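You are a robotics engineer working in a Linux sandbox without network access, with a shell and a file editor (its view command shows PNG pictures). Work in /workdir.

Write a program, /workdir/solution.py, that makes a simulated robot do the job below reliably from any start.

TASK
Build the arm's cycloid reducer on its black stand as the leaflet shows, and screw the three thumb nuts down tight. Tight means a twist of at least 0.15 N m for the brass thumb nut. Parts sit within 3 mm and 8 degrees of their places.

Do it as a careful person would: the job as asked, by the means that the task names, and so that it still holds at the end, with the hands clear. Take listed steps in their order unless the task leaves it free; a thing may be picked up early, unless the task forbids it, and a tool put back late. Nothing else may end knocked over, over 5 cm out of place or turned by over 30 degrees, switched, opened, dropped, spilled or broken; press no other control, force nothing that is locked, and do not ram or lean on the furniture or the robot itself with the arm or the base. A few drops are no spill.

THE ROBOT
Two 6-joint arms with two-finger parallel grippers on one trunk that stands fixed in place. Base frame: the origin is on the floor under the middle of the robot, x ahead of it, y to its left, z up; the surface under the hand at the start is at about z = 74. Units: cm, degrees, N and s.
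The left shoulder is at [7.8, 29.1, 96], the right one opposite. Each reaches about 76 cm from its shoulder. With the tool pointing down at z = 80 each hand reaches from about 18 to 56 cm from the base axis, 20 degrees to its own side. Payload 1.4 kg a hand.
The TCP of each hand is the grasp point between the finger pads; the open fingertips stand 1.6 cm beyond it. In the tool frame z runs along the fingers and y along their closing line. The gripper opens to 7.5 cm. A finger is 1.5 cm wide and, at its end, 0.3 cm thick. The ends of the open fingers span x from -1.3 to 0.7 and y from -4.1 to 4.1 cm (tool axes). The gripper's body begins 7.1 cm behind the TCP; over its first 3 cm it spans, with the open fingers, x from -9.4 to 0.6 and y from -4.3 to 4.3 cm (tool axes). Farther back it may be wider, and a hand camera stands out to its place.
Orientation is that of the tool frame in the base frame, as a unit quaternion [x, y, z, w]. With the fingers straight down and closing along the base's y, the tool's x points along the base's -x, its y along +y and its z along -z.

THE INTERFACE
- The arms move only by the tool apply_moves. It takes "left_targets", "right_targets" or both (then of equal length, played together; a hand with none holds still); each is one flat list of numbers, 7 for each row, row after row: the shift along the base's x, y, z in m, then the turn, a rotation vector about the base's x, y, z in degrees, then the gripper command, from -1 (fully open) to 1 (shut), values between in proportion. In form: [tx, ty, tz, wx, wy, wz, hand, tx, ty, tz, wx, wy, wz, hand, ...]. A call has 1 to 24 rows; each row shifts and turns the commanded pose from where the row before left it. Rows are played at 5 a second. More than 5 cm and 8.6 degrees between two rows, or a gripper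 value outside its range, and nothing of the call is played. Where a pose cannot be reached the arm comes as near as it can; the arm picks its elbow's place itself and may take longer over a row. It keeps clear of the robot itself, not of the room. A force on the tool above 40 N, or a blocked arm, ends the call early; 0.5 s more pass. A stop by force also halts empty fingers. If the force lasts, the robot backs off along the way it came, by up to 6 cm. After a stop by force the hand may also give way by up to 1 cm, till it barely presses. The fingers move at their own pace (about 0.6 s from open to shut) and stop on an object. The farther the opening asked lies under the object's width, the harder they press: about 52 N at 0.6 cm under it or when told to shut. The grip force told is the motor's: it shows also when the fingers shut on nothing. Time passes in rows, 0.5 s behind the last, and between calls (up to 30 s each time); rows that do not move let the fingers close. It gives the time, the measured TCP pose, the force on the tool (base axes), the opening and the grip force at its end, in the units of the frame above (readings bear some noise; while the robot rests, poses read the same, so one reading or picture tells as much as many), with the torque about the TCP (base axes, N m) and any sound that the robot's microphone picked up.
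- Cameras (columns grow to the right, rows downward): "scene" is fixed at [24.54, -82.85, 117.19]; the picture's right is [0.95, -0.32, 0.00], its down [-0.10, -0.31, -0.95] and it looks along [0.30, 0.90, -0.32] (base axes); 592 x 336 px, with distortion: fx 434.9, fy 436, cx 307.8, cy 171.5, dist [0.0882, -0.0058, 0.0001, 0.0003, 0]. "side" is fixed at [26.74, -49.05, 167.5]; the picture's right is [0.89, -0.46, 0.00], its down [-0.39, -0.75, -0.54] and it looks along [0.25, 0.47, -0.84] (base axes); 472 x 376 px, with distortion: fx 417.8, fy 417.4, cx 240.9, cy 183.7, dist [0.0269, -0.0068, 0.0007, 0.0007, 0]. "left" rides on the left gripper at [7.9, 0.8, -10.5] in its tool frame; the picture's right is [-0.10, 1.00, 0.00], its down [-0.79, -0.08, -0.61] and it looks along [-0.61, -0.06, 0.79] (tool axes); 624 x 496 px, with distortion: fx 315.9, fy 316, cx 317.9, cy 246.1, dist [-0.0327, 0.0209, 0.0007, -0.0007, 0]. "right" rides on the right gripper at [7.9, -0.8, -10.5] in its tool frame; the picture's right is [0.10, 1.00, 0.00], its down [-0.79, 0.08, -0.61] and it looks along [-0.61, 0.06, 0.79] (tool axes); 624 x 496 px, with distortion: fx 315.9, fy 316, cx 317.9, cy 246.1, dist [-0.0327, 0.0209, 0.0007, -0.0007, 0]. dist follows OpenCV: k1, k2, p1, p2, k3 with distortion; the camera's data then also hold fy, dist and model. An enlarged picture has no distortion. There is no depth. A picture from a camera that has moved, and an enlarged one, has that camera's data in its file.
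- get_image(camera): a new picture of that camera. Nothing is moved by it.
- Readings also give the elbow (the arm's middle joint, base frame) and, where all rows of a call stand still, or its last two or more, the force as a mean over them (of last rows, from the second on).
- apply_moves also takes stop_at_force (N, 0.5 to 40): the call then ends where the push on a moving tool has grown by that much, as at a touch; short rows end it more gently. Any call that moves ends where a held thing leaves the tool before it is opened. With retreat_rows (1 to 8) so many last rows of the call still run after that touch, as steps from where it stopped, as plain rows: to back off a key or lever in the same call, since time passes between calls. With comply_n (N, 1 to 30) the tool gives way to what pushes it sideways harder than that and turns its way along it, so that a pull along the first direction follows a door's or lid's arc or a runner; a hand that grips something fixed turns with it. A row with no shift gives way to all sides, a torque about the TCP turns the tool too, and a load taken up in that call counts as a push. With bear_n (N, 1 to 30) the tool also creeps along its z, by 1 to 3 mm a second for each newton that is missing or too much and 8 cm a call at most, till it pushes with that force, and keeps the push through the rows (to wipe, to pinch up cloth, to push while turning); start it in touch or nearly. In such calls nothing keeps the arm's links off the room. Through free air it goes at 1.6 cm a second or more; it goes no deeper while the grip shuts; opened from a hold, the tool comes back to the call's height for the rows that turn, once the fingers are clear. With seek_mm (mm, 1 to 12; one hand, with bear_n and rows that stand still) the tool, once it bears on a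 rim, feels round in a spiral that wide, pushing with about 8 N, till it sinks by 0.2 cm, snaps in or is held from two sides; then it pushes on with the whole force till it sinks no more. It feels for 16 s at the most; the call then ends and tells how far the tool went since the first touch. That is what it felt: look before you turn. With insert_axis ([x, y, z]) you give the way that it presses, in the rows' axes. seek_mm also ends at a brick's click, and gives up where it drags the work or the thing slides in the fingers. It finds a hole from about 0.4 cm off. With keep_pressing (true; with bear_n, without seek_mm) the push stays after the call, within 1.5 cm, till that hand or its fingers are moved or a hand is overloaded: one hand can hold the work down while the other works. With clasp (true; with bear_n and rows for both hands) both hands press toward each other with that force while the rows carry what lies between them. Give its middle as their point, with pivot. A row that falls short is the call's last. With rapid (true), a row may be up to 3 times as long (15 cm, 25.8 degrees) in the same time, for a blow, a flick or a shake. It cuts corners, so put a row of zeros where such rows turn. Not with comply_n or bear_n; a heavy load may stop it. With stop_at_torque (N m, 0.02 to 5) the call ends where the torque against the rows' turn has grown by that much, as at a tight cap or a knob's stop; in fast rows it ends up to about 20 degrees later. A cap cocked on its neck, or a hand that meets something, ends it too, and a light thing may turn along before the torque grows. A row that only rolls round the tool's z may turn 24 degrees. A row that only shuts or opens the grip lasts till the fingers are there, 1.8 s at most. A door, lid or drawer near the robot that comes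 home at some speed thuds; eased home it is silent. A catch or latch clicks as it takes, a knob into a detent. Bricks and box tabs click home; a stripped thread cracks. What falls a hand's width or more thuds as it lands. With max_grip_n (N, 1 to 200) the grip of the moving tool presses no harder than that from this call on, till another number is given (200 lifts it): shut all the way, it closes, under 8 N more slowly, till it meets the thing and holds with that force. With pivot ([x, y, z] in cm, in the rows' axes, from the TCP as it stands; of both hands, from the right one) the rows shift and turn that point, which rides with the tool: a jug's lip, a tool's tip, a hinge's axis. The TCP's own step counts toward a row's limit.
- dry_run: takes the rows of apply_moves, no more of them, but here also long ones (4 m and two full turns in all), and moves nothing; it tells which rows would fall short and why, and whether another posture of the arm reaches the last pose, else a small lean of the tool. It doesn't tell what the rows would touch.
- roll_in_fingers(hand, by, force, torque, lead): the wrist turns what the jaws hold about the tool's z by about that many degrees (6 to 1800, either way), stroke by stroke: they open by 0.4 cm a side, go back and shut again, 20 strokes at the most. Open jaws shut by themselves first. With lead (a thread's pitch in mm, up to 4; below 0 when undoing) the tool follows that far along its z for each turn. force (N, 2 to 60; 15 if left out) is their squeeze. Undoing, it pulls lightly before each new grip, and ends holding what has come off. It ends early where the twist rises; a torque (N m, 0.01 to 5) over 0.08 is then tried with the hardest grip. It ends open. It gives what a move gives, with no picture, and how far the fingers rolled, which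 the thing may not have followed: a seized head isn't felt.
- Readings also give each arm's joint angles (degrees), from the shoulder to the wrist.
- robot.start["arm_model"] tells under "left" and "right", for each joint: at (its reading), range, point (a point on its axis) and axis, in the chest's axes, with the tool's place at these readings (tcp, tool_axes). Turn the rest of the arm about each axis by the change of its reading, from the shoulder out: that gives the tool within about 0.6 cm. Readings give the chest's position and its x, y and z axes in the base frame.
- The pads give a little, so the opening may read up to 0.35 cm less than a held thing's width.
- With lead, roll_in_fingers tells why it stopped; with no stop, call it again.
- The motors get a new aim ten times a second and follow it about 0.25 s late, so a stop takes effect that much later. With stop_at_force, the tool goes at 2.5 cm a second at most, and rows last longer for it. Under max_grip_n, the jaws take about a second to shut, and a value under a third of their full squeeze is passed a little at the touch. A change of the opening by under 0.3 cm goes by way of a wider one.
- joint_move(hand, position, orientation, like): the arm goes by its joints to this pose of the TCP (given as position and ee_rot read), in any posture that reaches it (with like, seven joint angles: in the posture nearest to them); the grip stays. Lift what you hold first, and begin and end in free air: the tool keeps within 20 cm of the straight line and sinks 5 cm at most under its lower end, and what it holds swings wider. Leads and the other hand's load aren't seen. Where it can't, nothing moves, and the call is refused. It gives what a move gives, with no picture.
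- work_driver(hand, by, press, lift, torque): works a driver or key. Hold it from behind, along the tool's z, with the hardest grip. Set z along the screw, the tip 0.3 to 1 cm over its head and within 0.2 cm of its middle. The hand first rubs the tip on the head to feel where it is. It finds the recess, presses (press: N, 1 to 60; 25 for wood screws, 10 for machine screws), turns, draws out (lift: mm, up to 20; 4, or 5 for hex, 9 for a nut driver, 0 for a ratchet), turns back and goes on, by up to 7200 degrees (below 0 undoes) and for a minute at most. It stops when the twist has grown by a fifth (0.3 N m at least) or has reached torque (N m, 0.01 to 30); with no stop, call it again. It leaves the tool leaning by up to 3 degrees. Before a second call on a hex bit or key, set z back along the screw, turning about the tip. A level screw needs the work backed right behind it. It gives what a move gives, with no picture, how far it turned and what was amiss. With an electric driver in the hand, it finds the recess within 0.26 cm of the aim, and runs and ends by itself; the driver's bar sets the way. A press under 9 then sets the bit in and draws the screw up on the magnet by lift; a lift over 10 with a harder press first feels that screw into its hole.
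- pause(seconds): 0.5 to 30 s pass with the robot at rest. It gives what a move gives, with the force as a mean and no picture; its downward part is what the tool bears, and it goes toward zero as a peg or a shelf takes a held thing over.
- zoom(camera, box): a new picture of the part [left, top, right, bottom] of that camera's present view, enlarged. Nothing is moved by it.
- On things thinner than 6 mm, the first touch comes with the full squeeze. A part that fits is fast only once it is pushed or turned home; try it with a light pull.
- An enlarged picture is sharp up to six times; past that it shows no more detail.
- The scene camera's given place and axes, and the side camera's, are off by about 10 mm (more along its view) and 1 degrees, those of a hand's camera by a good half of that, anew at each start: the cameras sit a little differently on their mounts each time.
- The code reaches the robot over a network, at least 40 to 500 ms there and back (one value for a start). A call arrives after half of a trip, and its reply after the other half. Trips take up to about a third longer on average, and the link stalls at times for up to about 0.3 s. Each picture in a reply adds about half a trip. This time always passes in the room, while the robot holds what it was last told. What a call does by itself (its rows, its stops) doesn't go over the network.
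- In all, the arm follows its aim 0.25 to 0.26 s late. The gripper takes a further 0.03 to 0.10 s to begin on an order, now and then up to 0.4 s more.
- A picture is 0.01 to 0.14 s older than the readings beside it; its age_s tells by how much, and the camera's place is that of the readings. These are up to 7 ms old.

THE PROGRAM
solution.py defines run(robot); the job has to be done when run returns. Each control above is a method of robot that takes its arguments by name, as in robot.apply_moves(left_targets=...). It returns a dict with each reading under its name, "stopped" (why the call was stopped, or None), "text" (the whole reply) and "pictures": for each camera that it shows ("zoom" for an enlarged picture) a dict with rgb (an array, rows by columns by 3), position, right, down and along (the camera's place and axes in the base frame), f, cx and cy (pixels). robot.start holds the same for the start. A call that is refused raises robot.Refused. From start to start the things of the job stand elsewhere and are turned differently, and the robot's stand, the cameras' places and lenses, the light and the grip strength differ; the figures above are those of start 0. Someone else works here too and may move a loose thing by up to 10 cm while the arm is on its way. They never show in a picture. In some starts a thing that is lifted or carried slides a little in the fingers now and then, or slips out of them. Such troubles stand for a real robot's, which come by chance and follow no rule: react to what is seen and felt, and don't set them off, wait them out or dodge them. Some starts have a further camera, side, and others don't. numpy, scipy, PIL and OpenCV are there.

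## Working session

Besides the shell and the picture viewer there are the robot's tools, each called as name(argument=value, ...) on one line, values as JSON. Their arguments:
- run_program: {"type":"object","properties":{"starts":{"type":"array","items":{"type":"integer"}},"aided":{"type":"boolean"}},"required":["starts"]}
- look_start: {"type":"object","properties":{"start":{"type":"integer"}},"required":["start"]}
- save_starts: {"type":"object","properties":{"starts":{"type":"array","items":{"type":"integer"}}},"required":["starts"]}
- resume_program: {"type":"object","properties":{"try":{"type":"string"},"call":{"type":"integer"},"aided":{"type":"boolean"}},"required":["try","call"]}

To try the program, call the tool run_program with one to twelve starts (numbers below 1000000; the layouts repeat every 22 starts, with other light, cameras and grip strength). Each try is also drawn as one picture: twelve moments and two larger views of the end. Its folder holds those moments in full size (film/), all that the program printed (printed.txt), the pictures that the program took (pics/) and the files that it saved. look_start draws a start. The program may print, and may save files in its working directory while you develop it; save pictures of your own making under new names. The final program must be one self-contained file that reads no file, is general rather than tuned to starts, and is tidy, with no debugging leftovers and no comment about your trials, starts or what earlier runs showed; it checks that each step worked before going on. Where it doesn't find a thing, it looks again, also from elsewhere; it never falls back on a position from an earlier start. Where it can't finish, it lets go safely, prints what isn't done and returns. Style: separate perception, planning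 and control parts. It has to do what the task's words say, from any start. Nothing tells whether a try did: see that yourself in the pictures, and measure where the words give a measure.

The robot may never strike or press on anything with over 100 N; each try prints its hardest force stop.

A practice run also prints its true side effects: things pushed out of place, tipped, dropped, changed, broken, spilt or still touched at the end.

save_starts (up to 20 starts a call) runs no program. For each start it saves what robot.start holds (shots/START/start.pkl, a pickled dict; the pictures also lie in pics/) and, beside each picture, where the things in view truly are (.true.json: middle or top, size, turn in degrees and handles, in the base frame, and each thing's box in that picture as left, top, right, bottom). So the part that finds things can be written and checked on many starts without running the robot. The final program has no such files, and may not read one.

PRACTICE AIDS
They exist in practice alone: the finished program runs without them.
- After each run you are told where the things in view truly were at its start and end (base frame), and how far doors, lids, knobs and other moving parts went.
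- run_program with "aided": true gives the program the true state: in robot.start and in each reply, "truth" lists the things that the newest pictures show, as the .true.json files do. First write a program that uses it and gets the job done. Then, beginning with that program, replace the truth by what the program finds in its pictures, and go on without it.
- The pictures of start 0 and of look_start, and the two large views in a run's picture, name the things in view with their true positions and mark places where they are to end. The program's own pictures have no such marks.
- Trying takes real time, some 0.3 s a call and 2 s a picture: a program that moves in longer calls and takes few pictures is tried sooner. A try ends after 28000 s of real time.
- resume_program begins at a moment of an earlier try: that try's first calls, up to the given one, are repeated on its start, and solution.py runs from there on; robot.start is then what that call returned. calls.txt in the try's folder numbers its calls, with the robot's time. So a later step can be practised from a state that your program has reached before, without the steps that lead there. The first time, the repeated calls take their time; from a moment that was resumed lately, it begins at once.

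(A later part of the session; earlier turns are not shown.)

```bash
cd /workdir; cat src/60_job.py
```

```text
# ======================================================================================
# The job
# ======================================================================================

SQUEEZE = 0.8  # how far under a part's width the fingers are told to close
TIGHT = 0.3  # N m as read; twice what is asked, since the joints' friction is in the reading


class Job:
    """Brings the parts to their seats one by one, and tightens the nuts."""

    def __init__(self, robot):
        self.robot = robot
        self.arms = {hand: Arm(robot, hand) for hand in HANDS}
        self.scene = Scene()
        self.scout = Scout(self.arms, self.scene)
        self.tight = []

    @property
    def models(self):
        return {hand: self.arms[hand].model for hand in self.scout.calibrated}

    def work(self):
        if self.scout.calibrated: self.prepare = int  #dev
        self.persist(self.prepare)
        checkpoint(self)  #dev
        if self.scene.fitted: self.fetch = int  #dev
        self.fetch()
        if self.scene.fitted and self.scene.fitted[-1].kind is NUT and self.scene.fitted[-1] not in self.tight: self.persist(self.tighten, self.scene.fitted[-1])  #dev
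        while open_seats(self.scene):
            self.persist(self.fit_next)
            checkpoint(self)  #dev
            if self.scene.fitted[-1].kind is NUT:
                self.persist(self.tighten, self.scene.fitted[-1])
                checkpoint(self)  #dev

    def undone(self):
        counts = [(kind, kind.count - sum(part.kind is kind for part in self.scene.fitted)) for kind in KINDS]
        return ([f"{count} x {kind.name} not fitted" for kind, count in counts if count]
                + [f"{NUT.count - len(self.tight)} x {NUT.name} not tightened"])

    def persist(self, step, *arguments, attempts=8):
        """Tries a step till it works, each time with empty hands and in another way."""
        self.scene.shunned.clear()
        for attempt in range(attempts):
            try:
                if attempt:
                    self.free_hands()
                return step(*arguments)
            except (Setback, self.robot.Refused) as setback:
                print("Setback:", setback)
                note("SETBACK", setback)  #dev
                checkpoint(self)  #dev
                self.scene.shunned += [self.arms[hand].tool[:3, :3] for hand in self.scout.working]
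        raise Setback("it does not work after several attempts")

    def free_hands(self):
        """Sets down what a hand still holds, and notes where it lost what it held."""
        for arm in self.arms.values():
            arm.steady()
        for arm in [self.arms[hand] for hand in self.scout.working]:
            arm.grip(arm.opening)
            if arm.load and arm.holding:
                self.set_down(arm, resting_spot(arm.model, self.scene, arm.tool, arm.load))
            elif arm.load:
                self.write_off(arm)
            elif arm.holding:
                arm.grip(arm.gap + 1)

    def prepare(self):
        self.scout.calibrate()
        if self.scene.stand is None:
            raise Setback("the stand was not found")
        self.scout.survey(KINDS)
        self.scout.scan_outskirts()

    def withdraw(self):
        self.free_hands()
        for hand in list(self.scout.working):
            self.scout.park(hand)

    def fetch(self):
        """Brings up the parts behind the stand while it is bare; what stays there is tried again in its turn."""
        try:
            for _ in range(14):
                if not self.persist(self.fetch_next):
                    break
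                checkpoint(self)  #dev
        except Setback:
            self.persist(self.free_hands)

    def fetch_next(self):
        self.scout.survey(KINDS)
        plan = plan_fetch(self.models, self.scene)
        if plan.cost < 45:
            self.carry_out(plan)
        return plan.cost < 45

    def fit_next(self):
        scene, seat = self.scene, open_seats(self.scene)[0]
        placing = seat_costs(self.models, scene, seat)
        if scene.strewn and self.scout.is_in(seat):
            return self.see_home(*self.go_over(seat, placing), seat)
        if scene.strewn:
            self.scout.scan_stand(seat.kind)
            scene.strewn = False
        if seat.kind is FLANGE:
            self.centre_cam()
        arm = self.take_up(seat.kind, placing)
        self.insert(arm, seat)
        self.see_home(arm, self.let_go(arm), seat)

    def go_over(self, seat, placing):
        """Takes an empty hand over a seat; gives the arm, and how the seat's part would sit in its fingers."""
        hand = min(placing, key=lambda hand: placing[hand].min())
        part = Part(seat.kind, self.scene.stand @ seat.at(seat.release))
        grasp, arm = grasps(part)[lowest(placing[hand])], self.scout.call(hand)
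        arm.travel(Obstacles(self.scene), over(part, grasp), seat.kind.width + 0.7)
        return arm, inverse(grasp) @ part.frame

    def take_up(self, kind, placing, by_top=False):
        """Gets a part into a hand, by way of the table where no first grasp suits the place that it is for."""
        for _ in range(8):
            plan = plan_carry(self.models, self.scene, self.scout.find(kind), placing, by_top=by_top)
            if plan.hand is None:
                break
            self.carry_out(plan)
            if self.arms[plan.hand].load:
                return self.arms[plan.hand]
        for part in self.scene.spare(kind):
            self.scene.lose(part, 10)
        raise Setback("the " + kind.name + " cannot be taken up")

    def carry_out(self, plan):
        arm = self.scout.call(plan.hand)
        seen, grasp = self.approach(arm, plan)
        if grasp is None:
            return
        if plan.means == "rake":
            self.rake(arm, plan, seen)
        elif plan.means == "hook":
            self.hook(arm, plan.part, grasp, plan.shift)
        elif plan.means == "push":
            self.slide(arm, plan.part, shifted(grasp, -0.5 * unit(plan.shift)), plan.shift + 0.5 * unit(plan.shift))
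        else:
            self.pick(arm, plan.part, seen, grasp)
            if plan.spot is not None:
                self.set_down(arm, plan.spot)

    def approach(self, arm, plan):
        """Looks at a part from close by. Gives it as seen, and the grasp for it unless the plan no longer suits."""
        part, kind, model = plan.part, plan.part.kind, arm.model
        before, above = Part(kind, part.frame), lookout(model, Obstacles(self.scene, part), part, plan.grasp)
        arm.travel(Obstacles(self.scene), above, plan.opening)
        aside = not np.allclose(above[:3, :3], plan.grasp[:3, :3])
        seen = self.scout.inspect(arm, part)
        seen = Part(kind, part.frame) if aside else seen
        turned = wrap(part.yaw - before.yaw, 2 * np.pi / (2 if part.lying else kind.fold or 1))
        turned *= (kind is not FLANGE or part.lying) and plan.means == "pinch" and not part.aslant
        tipped = part.aslant and length(difference(before.frame, part.frame)[3:]) > 5 * DEG
        grasp = upright(seen.foot, turned) @ shifted(plan.grasp, -before.foot)
        note("pick", kind.name, arm.hand, "moved", part.foot - before.foot, turned / DEG, "joints", model.joints(plan.grasp) / DEG, model.joints(grasp)[2] / DEG, "aside" * aside)  #dev
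        if (length(part.foot - before.foot) > 1.5 or abs(turned) > 12 * DEG or tipped or part.lying != before.lying
                or not stretch(model.joints(grasp)) < stretch(model.joints(plan.grasp)) + 7):
            return seen, None
        if aside and plan.means != "rake":
            arm.travel(Obstacles(self.scene), over(part, grasp))
        return seen, grasp

    def slide(self, arm, part, start, push):
        """Takes the tool down to a pose at a part, and pushes the part along the table."""
        arm.move(shifted(start, 1.2 * EZ))
        arm.reach(start)
        if (arm.tool - start)[2, 3] < 0.6:
            for share in (0.3, 1):
                arm.move(shifted(start, share * push - 0.15 * EZ), pace=0.15)
        went = (arm.tool - start)[:3, 3]
        note("sweep", went, push)  #dev
        keep(arm.look(part.centre + went, 4), "dragged", ("fingers%f" % arm.gap, arm.tool), (part.kind.name, shifted(part.frame, went)))  #dev
        arm.move(shifted(arm.tool, 3.5 * EZ - 0.5 * unit(push)))
        self.scene.lose(part, 5)
        self.scene.forget(part.foot + went, 9)
        if length(went - push) > 2:
            raise Setback("the hand is held up as it slides the " + part.kind.name)

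    def hook(self, arm, part, start, shift):
        """Presses the shut fingertips into a part's bore, and draws the part along the table."""
        if not arm.reach(shifted(start, 0.8 * EZ)):
            raise Setback("the fingers do not get to the " + part.kind.name)
        arm.press(carry(start, FINGERTIP[0]), start, 5)
        arm.drag([shifted(start, share * shift) for share in np.linspace(0.1, 1, 8)], 5)
        note("sweep", (arm.tool - start)[:3, 3], shift)  #dev
        arm.move(shifted(arm.tool, 3.5 * EZ))
        self.scene.lose(part, 5)
        self.scene.forget(part.foot + shift, 9)

    def rake(self, arm, plan, seen):
        """Sets the flange over a part that the fingers cannot get at, and draws the part along by its pins."""
        cage = cage_for(self.scene, seen)
        self.take_up(FLANGE, {plan.hand: plan.raking}, by_top=True)
        frames = [shifted(cage.frame, share * plan.shift) for share in (0, 0.2, 0.5, 1)]
        turned = best_turn(arm.model, Obstacles(self.scene, plan.part), arm.load, frames, 120)
        start = cage.frame @ turned @ inverse(arm.load.frame)
        arm.travel(Obstacles(self.scene), shifted(start, 2.5 * EZ))
        self.check_load(arm)
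        self.slide(arm, plan.part, shifted(start, cage.foot - carry(start, arm.load.frame[:3, 3])), plan.shift)
        self.check_load(arm)
        self.set_down(arm, resting_spot(arm.model, self.scene, arm.tool, arm.load))

    def pick(self, arm, part, seen, grasp):
        if part.by_top:
            arm.reach(shifted(grasp, 0.9 * EZ))
        self.take(arm, seen, grasp)
        self.scene.loose.remove(part)
        arm.move(shifted(arm.tool, 2.5 * EZ))
        self.check_load(arm)

    def check_load(self, arm):
        """Looks at the held part, unless the stand hides it."""
        underside = Part(arm.load.kind, shifted(arm.held, -arm.load.kind.height * EZ))
        if in_sight(arm.model, Obstacles(self.scene, *self.scene.loose), underside, arm.tool) > 0.9:
            self.scout.inspect_load(arm)

    def take(self, arm, part, grasp):
        kind = part.kind
        if not arm.reach(grasp):
            raise Setback("the fingers do not get down to the " + kind.name)
        held = inverse(arm.tool) @ part.frame
        arm.grip(kind.width - SQUEEZE)
        note("gripped", arm.gap, held[:3, 3])  #dev
        if abs(arm.gap - kind.width) > 0.5:
            raise Setback("the fingers missed the " + kind.name)
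        if part.lying:  # the pads turn it square to them
            square = turn(np.cross(held[:3, 2], unit(held[:3, 2] * (1, 0, 1))))
            held = pose(square, PINCH) @ shifted(held, -PINCH)
        arm.load = Part(kind, shifted(held, -EY * Part(kind, held).centre[1]))

    def set_down(self, arm, spot):
        """Leaves the held part on the table; spot holds the place and the tool's axes."""
        kind = arm.load.kind
        tool = shifted(spot, spot[:3, 3] - Part(kind, spot @ arm.load.frame).foot)
        arm.travel(Obstacles(self.scene), shifted(tool, 2.2 * EZ))
        arm.move(shifted(tool, 0.5 * EZ))
        arm.press(spot[:3, 3], shifted(tool, -0.2 * EZ), 0.5)
        part = Part(kind, arm.held)
        note("set down", part.foot, lean(part.frame) / DEG)  #dev
        if not part.lying:
            part.frame = upright(np.r_[part.foot[:2], TABLE], part.yaw)
        arm.load = None
        self.scene.loose.append(part)
        arm.grip(opening_for(kind))
        arm.move(shifted(arm.tool, 3.5 * EZ))

    def insert(self, arm, seat):
        """Slips the held part over what it has to go on, and lowers it till the fingers can let go."""
        def holding_at(height):
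            return self.scene.stand @ seat.at(height) @ inverse(arm.load.frame)

        frames = [self.scene.stand @ seat.at(height) for height in (seat.release, seat.entry + 1.8)]
        turned = best_turn(arm.model, Obstacles(self.scene), arm.load, frames, seat.kind.fold or 60)
        arm.load.frame = arm.load.frame @ inverse(turned)
        arm.travel(Obstacles(self.scene), holding_at(seat.entry + 1.6))
        for _ in range(4):
            stand = self.enter(arm, seat)
            if stand is not None and self.lower(arm, seat, stand):
                return
            arm.move(holding_at(seat.entry + 0.7))
        raise Setback("the " + seat.kind.name + " does not go on")

    def enter(self, arm, seat):
        """Gets the held part's underside past the entry; gives the stand's pose as last seen, or None."""
        def offset():
            return (inverse(stand) @ arm.held - seat.at(seat.entry))[:3, 3]

        stand = self.line_up(arm, seat)
        arm.sink(arm.held[:3, 3], offset()[2] + 0.55)
        for radius in (0.13, 0.28, 0.4):
            if offset()[2] > -0.33:
                note("sank", offset())  #dev
                arm.jiggle(arm.held[:3, 3], 1.5, radius, 0.1 / seat.kind.radius * bool(seat.kind.fold))
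        stand = self.scout.sight_seat(arm, seat)
        note("sunk", -offset()[2], offset()[:2], "F", arm.force)  #dev
        return stand if offset()[2] < -0.25 and length(offset()[:2]) < 0.4 else None

    def line_up(self, arm, seat):
        """Brings the held part just above where it enters; gives the stand's pose as last seen."""
        for attempt in range(10):
            stand = self.scout.sight_seat(arm, seat)
            target, held = stand @ seat.at(seat.entry), arm.held
            point, twist = held[:3, 3], turn_vector(target @ inverse(held))
            gap, landing = point[2] - target[2, 3], arm.landing(point)
            miss, ease = landing @ (target[:3, 3] - 0.08 * EZ - point), 1 + max(attempt - 2, 0) / 6
            note("line", seat.kind.name, "gap", gap, "miss", miss, "twist", twist / DEG)  #dev
            low = gap < 0.05 and length(miss) > seat.slack
            if low:
                arm.move(shifted(arm.tool, (0.6 - gap) * EZ))
            if low or gap > 0.85 or length(miss) > 0.4 or length(twist[:2]) > 1.8 * DEG * ease:
                arm.move(shifted(target, 0.45 * np.r_[-landing[:, 2], 1]) @ inverse(arm.load.frame))
            elif max(length(miss), abs(twist[2]) * max(seat.kind.radius, 3)) > seat.slack * ease:
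                arm.wiggle(point, miss, twist[2])
            else:
                return stand
        raise Setback("the " + seat.kind.name + " cannot be lined up")

    def lower(self, arm, seat, stand):
        """Takes a part that has entered the rest of the way down; tells whether it got there.

        A part that has to mesh is tried at a few turns to either side.
        """
        def above():
            return (inverse(stand) @ arm.held)[2, 3] - seat.release

        def holding_at(height):
            return stand @ seat.at(seat.release + height) @ upright((0, 0, 0), yaw) @ inverse(arm.load.frame)

        meshing, jiggles = seat.kind in (CAM, FLANGE), ((2, 0.15, 0.1), (3, 0.28, 0.15), (6, 0.2, 0.18))
        for yaw in np.array([0, 8, -8, 16, -16, 24, -24] if meshing else [0]) * DEG:
            if yaw:
                arm.move(shifted(arm.tool, 0.3 * EZ))
                arm.move(holding_at(above()))
            if above() > 0.1:
                arm.press(arm.held[:3, 3], holding_at(0), 3 * (seat.release == seat.height))
            for force, radius, twist in jiggles[:1 if yaw else 2 if meshing else 3]:
                if above() > 0.18:
                    arm.jiggle(arm.held[:3, 3], force, radius, twist / seat.kind.radius)
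            note("lowered", above(), yaw / DEG)  #dev
            if above() < -0.2 and seat.release > seat.height:
                arm.move(shifted(arm.tool, -above() * EZ))
            if above() <= 0.18:
                return True
        return False

    def let_go(self, arm):
        """Opens the fingers over the stand; gives how the part sat in them."""
        load = arm.load
        self.write_off(arm)
        arm.grip(load.kind.width + 0.7)
        return load.frame

    def write_off(self, arm):
        """Notes that a hand no longer holds its part, which may now be anywhere near."""
        self.scene.forget(arm.tool[:3, 3], 22)
        self.scene.strewn |= length((arm.tool - self.scene.stand)[:2, 3]) < 16
        arm.load = None

    def see_home(self, arm, held, seat):
        """Checks a part in its seat. One that stands proud is pressed home, or else taken out again."""
        kind, part = seat.kind, Part(seat.kind, seat.frame)
        top = kind.height - kind.grip_height
        for force in (4, 10, None):
            arm.move(self.scene.stand @ seat.at(seat.release + top + 1.2) @ inverse(held))
            height, stand = self.scout.sight_fitted(arm, part, seat.height, seat.entry + 0.2)
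            if height is None:
                raise Setback("the " + kind.name + " is not seen at its place")
            if height < seat.height + 0.17:
                return self.scene.seat(part)
            if force:
                arm.grip(sum(kind.face) - 0.3)
                arm.press(arm.tool[:3, 3], stand @ seat.at(seat.height + top) @ inverse(held), force)
                arm.jiggle(arm.tool[:3, 3], force, 0.08, 0.1 / kind.radius)
        arm.grip(kind.width + 0.7)
        self.take(arm, Part(kind, stand @ seat.at(height)), stand @ seat.at(max(height, seat.release)) @ inverse(held))
        self.scene.strewn = False
        raise Setback("the " + kind.name + " does not go home")

    def centre_cam(self):
        """Turns the cam to the middle of its play on the shaft; it rolls against the way that the disc circles."""
        for tolerance in np.linspace(3.5, 6.5, 5) * DEG:
            yaw = self.scout.cam_turn()
            if abs(yaw) < tolerance:
                return
            self.circle_disc(np.sign(yaw))
        raise Setback("the cam does not turn")

    def circle_disc(self, sense):
        """Sets the fingertips in two holes of the fitted disc, and takes it once round within its play."""
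        hand, prod = plan_prod(self.models, self.scene)
        arm = self.scout.call(hand)
        arm.travel(Obstacles(self.scene), self.scene.stand @ shifted(prod, 2.5 * EZ), PROD_GAP)
        start = self.scout.sight_gear(arm) @ prod
        if not arm.reach(shifted(start, 0.6 * EZ)):
            raise Setback("the fingers do not get down to the disc")
        arm.press(carry(start, FINGERTIP[0]), start, 2)
        arm.drag([shifted(start, way) for way in 0.9 * toward(sense * np.linspace(0, 2 * np.pi, 13))], 3)
        note("pushed", (arm.tool - start)[:3, 3], arm.force)  #dev
        keep(arm.look(start[:3, 3], 3), "pushed")  #dev
        arm.move(shifted(start, 2.5 * EZ))

    def tighten(self, nut):
        """Turns a nut down its stud, stroke by stroke, till it is tight."""
        scene, twists = self.scene, [0]
        hand, grips = plan_stroke(self.models, scene, nut)
        if len(grips) < 4:
            raise Setback("there is no room to turn the nut")
        arm = self.scout.call(hand)
        arm.travel(Obstacles(scene), shifted(grips[0], carry(scene.stand, nut.foot + 3 * EZ)), opening_for(NUT))
        for _ in range(10 * len(YAWS) // len(grips)):
            height, stand = self.scout.sight_fitted(arm, nut, THREAD_END, THREAD_START + 0.2)
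            nut.frame[2, 3] = height or nut.foot[2]  # the cover's hub may hide the nut
            turns = (nut.foot[2] - THREAD_END) / PITCH
            drops = np.linspace(0, 0.25 if nut.foot[2] > THREAD_START - 0.05 else 0.08, len(grips))
            tools = [shifted(grip, carry(stand, nut.foot - drop * EZ)) for grip, drop in zip(grips, drops)]
            if not arm.reach(tools[0]):
                raise Setback("the fingers do not get down to the nut")
            arm.grip(NUT.width - SQUEEZE)
            free = 0 if twists[-1] > TIGHT else int((turns - 0.4) * len(YAWS))
            done = 1
            while done < len(tools) and min(twists[-2:]) < TIGHT:
                arm.sweep(tools[done:max(free, done + 2)])
                done = min(max(free, done + 2), len(tools))
                twists.append(arm.torque[2])
                note("twist", turns, done, arm.torque, arm.force, arm.gap)  #dev
                if not arm.holding:
                    raise Setback("the fingers slid off the nut")
            arm.grip(opening_for(NUT))
            if min(twists[-2:]) >= TIGHT:
                if turns > 2.5:
                    raise Setback("the nut binds before it is down")
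                return self.tight.append(nut)
            nut.frame[2, 3] = max(nut.foot[2] - PITCH * done / len(YAWS), THREAD_END)
            arm.sweep(tools[done - 2::-1])
        raise Setback("the nut does not get tight")


def run(robot):
    job = Job(robot)
    try:
        job.work()
        print("The reducer is built and its nuts are tight.")
    except Setback:
        print("Not done:", "; ".join(job.undone()))
    try:
        job.persist(job.withdraw)
    except Setback:
        print("Not done: the hands are not clear of the work.")
```

```bash
cd /workdir; cat src/00_head.py src/25_things.py src/55_scout.py
```

```text
"""Assembles the cycloid reducer on its stand and tightens the three thumb nuts.

The file has five parts: geometry, models of the things, perception, planning and control;
the job itself comes last. Lengths are in cm, angles in radians, poses are 4 x 4 matrices.
"""
import copy
import itertools

import cv2
import numpy as np
from scipy.optimize import least_squares
from scipy.spatial import ConvexHull
from scipy.spatial.transform import Rotation

cv2.setNumThreads(1)


class Setback(Exception):
    """A step did not work; another attempt may."""


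TABLE = 74.0
PLATE_HEIGHT = 6.2
TRAY_HEIGHT = 1.0
BEAM = np.array([[-8, -43.2, 80.3], [16.5, 43.2, 86.1]])  # the bar that carries the arms
TRUNK = np.array([[-20, -36, 86], [14, 36, 140]])
ECCENTRICITY, CAM_YAW = 0.2, -np.pi / 2  # the flat of the stand's shaft gives the cam its turn
ECCENTRIC = ECCENTRICITY * toward(CAM_YAW)
PINS = 3.4 * toward(np.arange(8) * np.pi / 4)
STUDS = 6.2 * toward(np.arange(3) * 2 * np.pi / 3)
PIN_TOP, SPIGOT_TOP, STUD_TOP = 1.2, 2.3, 4.0
THREAD_START, THREAD_END, PITCH = 3.3, 2.7, 0.1  # heights of a nut's underside, and its way per turn


def stand_shape():
    """Origin: the middle of the plate's top. The x axis points at the stud that faces an edge."""
    shape = Shape(0.15)
    for at in PINS:
        shape.ring(0.3, 1.066, at, -1, 14).ring(0.183, 1.21, at, 0, 10).ring(0.3, 0, at, 1, 10)
        shape.wall(0.3, 0.1, 0.9, at, 3).tube(0, 0.3, 0, 1.066, at).tube(0, 0.183, 0, 1.21, at)
    for at in STUDS:
        shape.wall(0.3, 2.7, 3.7, at, 6).ring(0.2, 4.01, at, 0, 10).ring(0.3, 2.72, at, 0, 12)
        shape.tube(0, 0.3, 0, 3.89, at)
    shape.ring(0.255, 2.2, outside=-1, count=14).ring(0.155, SPIGOT_TOP, count=10)
    shape.tube(0, 0.255, 0, 2.2).tube(0, 0.155, 0, SPIGOT_TOP)
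    for outward in toward(np.arange(4) * np.pi / 2):
        along = np.cross(EZ, outward)
        corner, middle = 6.6 * (outward + along), 7.786 * outward - 0.135 * EZ
        shape.ring(0.449, 0.016, corner, -1, 20).ring(0.197, 0.016, corner, 1, 12)
        shape.line(middle - 7 * along, middle + 7 * along, outward, 25)
    return shape.block(box_corners([-7.7, -7.7, -0.8], [7.7, 7.7, -0.1]))


def sleeve(radius, bore, height, chamfer, countersink):
    shape = Shape(max(0.08, radius / 12))
    shape.tube(bore, radius, chamfer, height - max(chamfer, countersink))
    shape.tube(bore + countersink, radius - chamfer, 0, height).wall(radius, 0.15, height - 0.15, count=10)
    shape.ring(radius, height - chamfer).ring(radius - chamfer, height).ring(radius, chamfer)
    return shape.ring(bore + countersink, height).ring(bore, height - countersink)


def bearing_shape(radius, bore, height, seal):
    shape = sleeve(radius, bore, height, 0.082, 0.094)
    return shape.ring(seal[0], height + 0.006, outside=-1).ring(seal[1], height + 0.006, outside=1)


def cam_shapes():
    core = Shape(0.08).ring(0.85, 1).ring(0.85, 0).wall(0.85, 0.1, 0.9).tube(0, 0.85, 0, 0.9).tube(0.7, 0.85, 0, 1)
    hole, flat = (-ECCENTRICITY, 0), -ECCENTRICITY - 0.283
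    marks = Shape(0.07).ring(0.48, 1, hole).ring(0.417, 0.937, hole)
    return core, marks.line([flat, -0.27, 0.96], [flat, 0.27, 0.96], count=14)


def disc_shape():
    angles = (np.arange(140) + 0.5) * 2 * np.pi / 140
    outward = unit(3.4 * toward(angles) + 8 * ECCENTRICITY * toward(8 * angles))
    outline = 3.4 * toward(angles) + ECCENTRICITY * toward(8 * angles) - 0.63 * outward
    shape = Shape(0.14).curve(outline + EZ, np.cross(EZ, outward)).curve(outline, np.cross(EZ, outward))
    shape.ring(1.323, 0.95).ring(1.374, 1).tube(1.323, 2.56, 0, 0.93)
    for lobe in toward(np.arange(7) * 2 * np.pi / 7):
        shape.ring(0.437, 0.95, 2.004 * lobe).ring(0.489, 1, 2.004 * lobe).tube(0, 0.85, 0, 0.93, 2.11 * lobe)
    return shape


def flange_shapes():
    core = Shape(0.14).ring(2.4, 0.735).ring(2.4, 1.135).ring(1.252, 4.177).ring(1.129, 4.3)
    core.ring(0.394, 4.3, outside=1, count=40).wall(1.252, 2.6, 4.0)
    core.tube(0, 2.4, 0.735, 1.135).tube(0, 1.252, 1.1, 4.177).tube(0, 1.129, 1.1, 4.3)
    marks = Shape()
    for at in 2.0 * toward(np.arange(7) * 2 * np.pi / 7):
        marks.wall(0.2, 0.08, 0.65, at, 6).ring(0.2, 0.06, at).tube(0, 0.2, 0.06, 0.735, at)
    return core, marks


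def cover_shapes():
    core = Shape(0.17).ring(2.6, 0.8).ring(2.6, 2.05).ring(1.37, 2.05).wall(2.6, 0.9, 2.0).tube(1.37, 2.6, 0.8, 2.05)
    marks, corners = Shape(0.2), []
    for stud, following in zip(STUDS, np.roll(STUDS, -1, 0)):
        arc, outward = toward(heading(stud) + np.linspace(-1, 1, 9) * np.pi / 3), 1.09 * unit(stud + following)
        for level in (0 * EZ, 0.8 * EZ):
            marks.line(stud + outward + level, following + outward + level)
            marks.curve(stud + 1.09 * arc + level, np.cross(EZ, arc))
            corners.extend(stud + 1.09 * arc[::2] + level)
        marks.ring(0.47, 0.8, stud)
        for share in (0.2, 0.55, 0.8, 1):
            marks.tube(0, 4.15 - 3.1 * share, 0, 0.8, share * stud)
    return core, marks.block(corners)


def nut_shape():
    shape = Shape(0.1).ring(1.147, 1.4).ring(1.166, 0.35).wall(1.183, 0.47, 1.23).ring(0.79, 0)
    shape.ring(0.407, 1.4, count=30).ring(0.33, 1.285, count=30)
    return shape.tube(0.33, 1.166, 0.35, 1.285).tube(0.407, 1.147, 0.35, 1.4).tube(0.33, 0.79, 0, 0.35)


class Kind:
    """A sort of part. Its frame lies in the middle of its underside.

    shapes: the round core, and the marks that tell how it is turned. fold: the order of its symmetry,
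    0 if it is round. grip: the width between the fingers and the height of their tips. face: the
    colour of its top, and the radii between which that colour lies.
    """

    def __init__(self, name, count, radius, height, shapes, fold, grip, face):
        self.name, self.count, self.radius, self.height, self.fold = name, count, radius, height, fold
        self.width, self.grip_height = grip
        self.colour, *self.face = face
        core, marks = shapes if isinstance(shapes, tuple) else (shapes, None)
        self.core = core
        self.shape = Shape().add(core).add(marks or Shape())
        self.marks = marks and marks.add(core, edges=False)
        self.size = np.hypot(2 * radius, height)


CAM = Kind("eccentric cam", 1, 0.85, 1.0, cam_shapes(), 1, (1.7, 0.2), ("warm", 0.5, 0.85))
SMALL_BEARING = Kind("small red bearing", 1, 1.3, 1.0, bearing_shape(1.3, 0.867, 1.004, (1.027, 1.167)),
                     0, (2.6, 0.2), ("warm", 1.027, 1.167))
DISC = Kind("lobed disc", 1, 2.97, 1.0, disc_shape(), 7, (5.75, 0.2), ("warm", 1.33, 2.6))
ROLLER = Kind("bronze roller", 8, 0.6, 1.8, sleeve(0.6, 0.318, 1.805, 0.112, 0.07),
              0, (1.2, 0.85), ("warm", 0.33, 0.6))
FLANGE = Kind("output flange", 1, 2.4, 4.3, flange_shapes(), 7, (2.5, 2.2), ("white", 0.394, 1.2))
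LARGE_BEARING = Kind("large black bearing", 1, 2.1, 1.1, bearing_shape(2.1, 1.271, 1.107, (1.576, 1.847)),
                     0, (4.2, 0.25), ("dark", 1.576, 1.847))
SPACER = Kind("white spacer", 3, 0.8, 1.9, sleeve(0.8, 0.327, 1.905, 0.054, 0.087),
              0, (1.6, 0.5), ("white", 0.33, 0.8))
COVER = Kind("cover", 1, 7.3, 2.1, cover_shapes(), 3, (5.2, 1.0), ("blue", 1.37, 2.6))
NUT = Kind("brass thumb nut", 3, 1.2, 1.4, nut_shape(), 0, (2.4, 0.35), ("warm", 0.36, 1.16))
KINDS = (CAM, SMALL_BEARING, DISC, ROLLER, FLANGE, LARGE_BEARING, SPACER, COVER, NUT)
GEAR = (CAM, SMALL_BEARING, DISC)
LEANS = {DISC: (12, 24, 36), LARGE_BEARING: (12, 24, 36), COVER: (12, 24, 36),
         FLANGE: (12, 24, 36, 96, 110)}  # degrees by which the wide parts may lean after a fall

WIDEST = 7.5
PINCH = np.array([0, 0, 1.0])
FINGERTIP = np.array([[0.65, 0, 1.6], [-0.63, 0, 1.6]])
FINGER_SECTIONS = np.array([[1.6, -0.63, 0.3], [-1.15, -3.0, 0.78], [-5.0, -7.2, 2.36]])  # z, back x, thickness
HAND_BULK = np.array([(-4.4, 0, z, 3.5) for z in np.arange(-21, -10, 1.5)]  # balls: middle, and radius with berth
                     + [(x, y, -8.6, 2.0) for x in np.linspace(-7.9, -0.9, 4) for y in np.linspace(-2.8, 2.8, 4)])
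LENS = 315.9, np.array([317.9, 246.1]), np.array([624, 496])


def finger_shape(gap):
    """Both fingers in the tool's frame."""
    shape = Shape()
    corners = np.array([[0.65, 0.011, 1.6], [-0.627, 0, 1.59], [-2.632, 0.029, -0.8], [-4.234, 0.176, -2.4],
                        [0.596, 0.18, 1.502], [0.547, 0.27, 1.6], [0.538, 0.759, -1.147], [0.524, 2.356, -5.0]])
    sections = [box_corners([back, 0, z], [0.68, thickness, z]) for z, back, thickness in FINGER_SECTIONS]
    for side in (1, -1):
        def placed(points):
            return (points + EY * gap / 2) * [1, side, 1]

        front, back, waist, root, tip, *outer = placed(corners)
        shape.line(front, back, -side * EY, 12).line(back, waist, -side * EY, 20).line(waist, root, -side * EY, 12)
        shape.line(tip - 0.06 * EY, tip + 0.06 * EY, EZ, 6)
        shape.line(*outer[:2], side * EY, 24).line(*outer[1:], side * EY, 30)
        shape.block(placed(np.vstack(sections[:2]))).block(placed(np.vstack(sections[1:])))
    return shape.block(box_corners([-9.4, -5.5, -12], [0.6, 5.5, -5]))


def hand_points(gap, mount):
    """Points on the hand's skin in the tool's frame, and the berth that each of them needs."""
    points = []
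    for z in (1.6, 1.2, 0.7, 0.1, -0.5, -1.15, -2.0, -3.0, -4.0, -5.0, -6.6):
        back, thickness = (np.interp(-z, -FINGER_SECTIONS[:, 0], FINGER_SECTIONS[:, k]) for k in (1, 2))
        across = np.linspace(back, 0.68, 3 if z > 1 else 5)
        section = [(x, thickness) for x in across] + [(back, 0), (0.68, 0)]
        points += [(x, side * (gap / 2 + y), z, 0.15 + 0.05 * (1.6 - z)) for x, y in section for side in (1, -1)]
    body = itertools.product((-9.4, -4.4, 0.6), np.linspace(-4.3, 4.3, 5), (-7, -8.8))
    wrist = [[-4.4, 0, z] + 3 * outward for z in (-12, -15.5, -19) for outward in toward(np.arange(6) * np.pi / 3)]
    camera = carry(mount, list(itertools.product((-1.2, 1.2), (-0.3, 1.2), (-2.7, -1.5, -0.3))))
    points += [(*point, 0.6) for point in (*body, *wrist, *camera)]
    points += [(*point, 1.0) for point in np.linspace([7.5, mount[1, 3], -12.2], [-0.5, 0, -12.3], 9)]
    return np.array(points)[:, :3], np.array(points)[:, 3]


class Scout:
    """Takes the hand cameras to where they see the stand and the parts, and keeps the scene up to date."""

    CALIBRATION_VIEWS = ((24, 10, 0, 0), (20, 25, 45, 0), (34, 0, 45, 20), (22, 5, 15, -35), (36, 15, -15, 0),
                         (17, 30, 0, 0), (22, 5, -15, 35), (20, 25, -45, 0))  # distance, tilt, swing, roll

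    def __init__(self, arms, scene):
        self.arms, self.scene = arms, scene
        self.working, self.calibrated, self.greys = set(HANDS), [], {}
        self.sought = None  # the kind that is being searched for

    def park(self, hand):
        arm = self.arms[hand]
        bearing = arm.kinematics.side * 55 * DEG
        place = arm.kinematics.base + 32 * toward(bearing) + 3 * EZ
        arm.travel(Obstacles(self.scene), pose(hand_axes(bearing, 12 * DEG), place), WIDEST)
        self.working.discard(hand)

    def call(self, hand):
        """The arm of that side, once the other is out of its way."""
        for other in self.working - {hand}:
            self.park(other)
        self.working.add(hand)
        return self.arms[hand]

    def outlook(self, target, distance, hands=None, **wishes):
        """The cost, the hand and its pose for the handiest view of a target."""
        obstacles, options = Obstacles(self.scene), []
        for hand, farther in itertools.product(hands or self.calibrated, (1, 1.25, 1.6, 2.2, 3)):
            cost, tool = viewpoint(self.arms[hand].model, obstacles, target, farther * distance, **wishes)
            options.append((cost + 3 * (hand not in self.working) + 8 * (farther - 1), hand, tool))
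        return min(options, key=lambda option: option[0])

    def face(self, target, distance, bound=np.inf, **wishes):
        """Turns the camera of the handiest arm on a target and gives that arm, unless the cost exceeds the bound."""
        cost, hand, tool = self.outlook(target, distance, **wishes)
        note("face", hand, cost, target)  #dev
        if cost > bound:
            return None
        arm = self.call(hand)
        arm.travel(Obstacles(self.scene), tool)
        return arm

    def stand_places(self, hand):
        """Places where the stand may be, the likeliest first."""
        if self.scene.stand is not None:
            yield self.scene.stand[:3, 3]
        arm, doubtful = self.arms[hand], []
        for x, y in ((45, 8), (36, 34), (38, -14)):
            target = np.array([x, y * arm.kinematics.side, TABLE + PLATE_HEIGHT])
            view = self.face(target, 38, hands=[hand]).look(target, 100)
            for score, place in dark_squares(view, [arm.fingers]):
                note("dark", score, place)  #dev
                if score > 0.45:
                    yield place
                else:
                    doubtful.append((score, place))
        yield from (place for _, place in sorted(doubtful, key=lambda pair: -pair[0]))

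    def spot_stand(self, hand):
        """The stand's pose as this arm's camera sees it, if it finds it; notes the tone that steel has to it."""
        for place in self.stand_places(hand):
            arm = self.face(place, 32, hands=[hand], tilt=10 * DEG)
            view = arm.look(place, 13)
            fit = recognise_stand(view, stand_shape(), place, [arm.fingers])
            keep(view, "spot", ("stand", fit.frame))  #dev
            if fit.support > 0.42:
                self.greys[hand] = grey_by_pins(view, fit.frame)
                return fit.frame
        return None

    def calibrate(self):
        """Finds the stand, and learns from views of it how far the arms are from their readings."""
        sightings = []
        for hand in HANDS + HANDS:
            arm = self.arms[hand]
            frame, mounted = None if hand in self.calibrated else self.spot_stand(hand), False
            if frame is None:
                continue
            self.calibrated.append(hand)
            seen = inverse(arm.model.camera(arm.joints)) @ frame
            sightings.append((arm.model, arm.joints, seen))
            greys = [self.greys[hand]]
            for index, (distance, tilt, swing, roll) in enumerate(self.CALIBRATION_VIEWS):
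                mounted = mounted or arm.model.fit_mount(arm.picture(np.array([312, 270]), 1.6), arm.gap)
                if index in (0, 2):
                    frame = self.scene.stand = calibrate(sightings, frame)
                self.face(frame[:3, 3], distance, hands=[hand], tilt=tilt * DEG, swing=swing * DEG, roll=roll * DEG)
                view = arm.look(carry(frame, box_corners((-7, -7, 0), (7, 7, 1))))
                fit = locate(view, stand_shape(), at_depths(view, frame, np.arange(-2, 2.1, 0.5)),
                             3 * view.focus / distance, leeway(1, 0.05, 0.05), [arm.fingers], shrink=3, keep=3)
                note("sighting", hand, fit.support, fit.count, difference(frame, fit.frame))  #dev
                keep(view, "sighting", ("stand", fit.frame))  #dev
                if fit.support > 0.42:
                    sightings.append((arm.model, arm.joints, inverse(view.camera) @ fit.frame))
                    greys.append(grey_by_pins(view, fit.frame))
            self.greys[hand] = np.median(greys, 0)
            self.scene.stand = calibrate(sightings, frame)

    def scan(self, centre, distance=34, **wishes):
        """Notes the parts around a point of the table."""
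        arm, scene = self.face(centre, distance, bound=12, **wishes), self.scene
        if arm is None:
            return
        view = arm.look(centre, 0.37 * distance)
        patch = Patch(view, centre, [arm.fingers] + scene.fixtures(), self.greys[arm.hand])
        parts = [part for part in patch.parts_with(self.sought) if not scene.over_stand(part)]
        note("scan", centre, [(p.kind.name, p.foot, p.support, p.lying) for p in parts])  #dev
        keep(patch.view, "scan", ("centre", upright(centre)), *[(p.kind.name, p.frame) for p in parts])  #dev
        scene.take_in(patch, parts)

    def survey(self, kinds, **wishes):
        """Scans the table outward from the stand until all parts of these kinds are found."""
        scene, places = self.scene, self.scene.chart.points(TABLE)
        reach = np.min([length((places - arm.kinematics.base)[..., :2]) for arm in self.arms.values()], 0)
        field = (reach < 76) & (length(places - scene.stand[:3, 3]) < 52) & ~scene.barred
        field &= Obstacles(scene).clearance(places, ground=False) > 2
        self.scan_behind_stand(kinds)
        for _ in range(30):
            wanted = field & ~scene.searched & ~(scene.beyond & scene.seen)
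            share = scene.chart.share(wanted, 0, 11) * wanted
            if not any(scene.missing(kind) > 0 for kind in kinds) or share.max() < 0.015:
                break
            score = share * np.exp(-(length(places - scene.stand[:3, 3]) / 26) ** 2 - (reach / 75) ** 6)
            for hand in self.working:
                score *= np.where(places[..., 1] * self.arms[hand].kinematics.side > -10, 1, 0.3)
            centre = places[lowest(-score)]
            field &= length(places - centre) > 9
            try:
                self.scan(centre, **wishes)
            except Setback:
                scene.barred |= length(places - centre) < 9
                raise

    def scan_behind_stand(self, kinds):
        """Looks down behind the stand, with the wrist rolled so that the camera stands far out."""
        scene, middle = self.scene, np.r_[self.scene.stand[:2, 3], TABLE]
        for hand in sorted(self.calibrated, key=lambda hand: length(middle - self.arms[hand].kinematics.base)):
            kinematics = self.arms[hand].kinematics
            places = middle + 13 * toward(heading(middle - kinematics.base) + np.array([0, -0.4, 0.4]))
            if any(scene.missing(kind) > 0 for kind in kinds) and not scene.searched[scene.chart.cells(places)].all():
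                self.scan(places[0], 30, hands=[hand], tilt=20 * DEG, roll=90 * DEG * kinematics.side)

    def scan_outskirts(self):
        """Looks round the parts at the edge of what is known, where the hand will need room."""
        scene = self.scene
        for part in list(scene.loose):
            near = length(scene.chart.places - part.foot[:2]) < part.kind.radius + 6
            if (scene.beyond & ~scene.seen)[near].mean() > 0.1:
                self.scan(np.r_[part.foot[:2], TABLE])

    def scan_stand(self, kind):
        """Looks for a part that has fallen on the stand."""
        scene, distance = self.scene, 30
        alike = [part.centre for part in scene.fitted if part.kind.colour == kind.colour and kind not in LEANS]
        for swing in np.array([-45, 45]) * DEG:
            arm = self.face(scene.stand[:3, 3], distance, swing=swing)
            view = arm.look(scene.stand[:3, 3], 11)
            stand = sight_stand(view, scene.assembly(), scene.stand, [arm.fingers]).frame
            taken = view.project(carry(stand, np.reshape(alike, (-1, 3))))
            for level in (0, DISC.height, THREAD_END):
                patch = Patch(view, carry(stand, level * EZ), [arm.fingers], self.greys[arm.hand], reach=12)
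                found = [part for part in patch.parts_with(kind) if part.kind is kind
                         and (length(taken - view.project(part.centre)) > view.focus / distance).all()]
                note("strays", level, [(p.foot, p.support, p.lying) for p in found])  #dev
                keep(view, "strays", *[(p.kind.name, p.frame) for p in found])  #dev
                strays = [Part(kind, scene.stand @ inverse(stand) @ part.frame, part.support) for part in found]
                scene.loose = distinct(scene.loose + [part for part in strays if scene.over_stand(part)])

    def is_in(self, seat):
        """Whether a part is seen to have entered a seat, from both sides."""
        for swing in np.array([-45, 45]) * DEG:
            arm = self.face(carry(self.scene.stand, seat.frame[:3, 3]), 24, tilt=15 * DEG, swing=swing)
            height, _ = self.sight_fitted(arm, Part(seat.kind, seat.frame), seat.height, seat.entry + 0.2)
            if height is None or height > seat.entry - 0.4:
                return False
        return True

    def find(self, kind):
        """The loose parts of a kind; where it knows of none, it looks for them again, also from elsewhere."""
        scene = self.scene
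        for wishes in ({}, {"tilt": 20 * DEG, "swing": 45 * DEG}, {"tilt": 20 * DEG, "swing": -45 * DEG}):
            self.sought = kind
            self.survey([kind], **wishes)
            self.sought = None
            if scene.missing(kind) > 0:
                self.scan_stand(kind)
            if scene.spare(kind):
                return scene.spare(kind)
            scene.forget(scene.stand[:3, 3], np.inf)
        raise Setback("the " + kind.name + " was not found")

    def inspect(self, arm, part):
        """Measures a loose part from close by; forgets it if it is not there."""
        kind, others = part.kind, [arm.fingers] + self.scene.around(part)
        view = arm.look(part.centre, min(kind.size / 2 + 1.3, 6.5))
        if part.lying:
            fit = fit_leaning(view, kind, part.centre, 1.2, others, [lean(part.frame) / DEG])
        else:
            fit = fit_part(view, kind, part.frame, 1.3, others, (5 if part.aslant else 1) * DEG, depth=1.5)
        if fit.support < 0.55 and (kind in LEANS or part.lying):
            other = (fit_leaning(view, kind, part.centre, 1.5, others, LEANS[kind]) if kind in LEANS
                     else fit_part(view, kind, upright(part.foot), 1.3, others, depth=1.5))
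            fit = other if other.support > max(fit.support, 0.43) + 0.12 else fit
        note("inspect", kind.name, fit.support, fit.count, Part(kind, fit.frame).foot, fit.frame[:2, 2] / DEG)  #dev
        keep(view, "inspect", (kind.name, fit.frame))  #dev
        if fit.support < (0.35 if kind is COVER else 0.42):
            self.scene.lose(part, 14)
            raise Setback("the " + kind.name + " is not where it was")
        part.frame, part.support = fit.frame, 1.0
        if not self.scene.over_stand(part):
            level = TABLE + TRAY_HEIGHT * (part.foot[2] > TABLE + TRAY_HEIGHT / 2)
            part.frame = shifted(part.frame, EZ * (level - part.foot[2]))
        return Part(kind, fit.frame)

    def inspect_load(self, arm):
        """Measures how the held part sits in the fingers."""
        kind = arm.load.kind
        view = arm.look(carry(arm.tool, arm.load.centre), min(kind.size / 2 + 0.5, 7))
        fit = fit_held(view, Part(kind, arm.held), arm.fingers)
        note("load", kind.name, fit.support, fit.count, (inverse(arm.tool) @ fit.frame)[:3, 3] - arm.load.frame[:3, 3], turn_vector(inverse(arm.tool) @ fit.frame @ inverse(arm.load.frame)) / DEG)  #dev
        keep(view, "load", (kind.name, fit.frame), ("fingers%f" % max(arm.gap, kind.width), arm.tool))  #dev
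        if fit.support < 0.35:
            raise Setback("the " + kind.name + " does not sit well in the fingers")
        arm.load.frame = inverse(arm.tool) @ shifted(fit.frame, BLOOM * (fit.frame[:3, 3] - view.eye))

    def sight_seat(self, arm, seat):
        """Measures the held part and the stand in one picture; gives the stand's pose."""
        kind, assembly, stand = seat.kind, self.scene.assembly(), self.scene.stand
        points = [carry(arm.tool, arm.load.centre), *carry(stand, [seat.frame[:3, 3], EZ])]
        view = arm.look(points, np.clip(kind.radius + 1, 3, 6))
        stand = sight_stand(view, assembly, stand, [arm.fingers, (kind.shape, arm.held)])
        fit = locate(view, kind.shape, [arm.held], 12, leeway(0.2, DEG, DEG * bool(kind.fold)),
                     [arm.fingers, (assembly, stand.frame)], keep=1)
        note("  sight", stand.support, stand.count, difference(self.scene.stand, stand.frame), "held", fit.support, view.camera[:3, :3].T @ (fit.frame - arm.held)[:3, 3], view.camera[:3, :3].T @ turn_vector(fit.frame @ inverse(arm.held)) / DEG)  #dev
        keep(view, "seat", ("stand", stand.frame), (kind.name, fit.frame), *[(p.kind.name, stand.frame @ p.frame) for p in self.scene.fitted[-1:]])  #dev
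        slid = length(np.cross((fit.frame - arm.held)[:3, 3], unit(arm.held[:3, 3] - view.eye)))
        if slid > 0.04 or fit.support < 0.3:
            self.inspect_load(arm)
        if stand.support < 0.3:
            raise Setback("the stand is not seen well")
        if not kind.fold:
            arm.load.frame = arm.load.frame @ upright((0, 0, 0), -heading((inverse(stand.frame) @ arm.held)[:, 0]))
        return stand.frame

    def sight_fitted(self, arm, part, low, high):
        """Looks for a part at its place, between two heights; gives its height or None, and the stand's pose."""
        scene, kind, assembly = self.scene, part.kind, self.scene.assembly(part)
        view = arm.look(carry(scene.stand, [part.top, part.foot, EZ]), np.clip(kind.radius + 1, 3, 6))
        stand = sight_stand(view, assembly, scene.stand, [arm.fingers, (kind.shape, scene.stand @ part.frame)]).frame
        others = [arm.fingers, (assembly, stand)]
        guesses = [stand @ shifted(part.frame, EZ * (height - part.foot[2])) for height in np.arange(low, high, 0.15)]
        fit = locate(view, kind.core, guesses, 10, leeway(0.15, DEG, 5 * DEG * (kind is DISC)), others, keep=3)
        eye, foot = carry(inverse(stand), [view.eye, fit.frame[:3, 3]])
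        sight = foot - eye
        foot += sight * (BLOOM if kind in GEAR else (part.foot - foot)[:2] @ sight[:2] / (sight[:2] @ sight[:2]))
        note("fitted", kind.name, fit.support, fit.count, foot - part.foot, foot - eye - sight, (inverse(stand) @ fit.frame)[:2, 2] / DEG)  #dev
        keep(view, "fitted", ("stand", stand), (kind.name, fit.frame))  #dev
        if fit.support < 0.42 or length((foot - part.foot)[:2]) > 0.4:
            return None, stand
        if kind is ROLLER or kind is DISC and foot[2] < low + 0.6:
            self.measure_disc(view, stand, others)
        return foot[2], stand

    def measure_disc(self, view, stand, others):
        """Notes how the disc is turned."""
        fit = fit_part(view, DISC, stand @ upright(ECCENTRIC, self.scene.disc_yaw), 0.3, others, 0, 0)
        if fit.support > 0.4:
            self.scene.turn_disc(heading((inverse(stand) @ fit.frame)[:, 0]))

    def sight_gear(self, arm):
        """The stand's pose as a hand over its middle sees it."""
        view = arm.look(self.scene.stand[:3, 3], 5)
        return sight_stand(view, self.scene.assembly(), self.scene.stand, [arm.fingers]).frame

    def cam_turn(self):
        """How far the fitted cam is turned from the middle of its play on the shaft."""
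        arm = self.face(self.scene.stand[:3, 3], 19, tilt=10 * DEG)
        stand = self.sight_gear(arm)
        view, true = arm.look(carry(stand, ECCENTRIC + CAM.height * EZ), 1.5), stand @ upright(ECCENTRIC, CAM_YAW)
        fit = fit_part(view, CAM, true, 0.15, [arm.fingers, (stand_shape(), stand)], 0, 0)
        yaw = difference(true, fit.frame)[5]
        note("cam", yaw / DEG, fit.support, difference(true, fit.frame)[:3])  #dev
        keep(view, "cam", ("stand", stand), (CAM.name, fit.frame), ("fingers%f" % arm.gap, arm.tool))  #dev
        if fit.support < 0.35 or abs(yaw) > 20 * DEG:
            raise Setback("the cam is not seen well")
        return yaw
```

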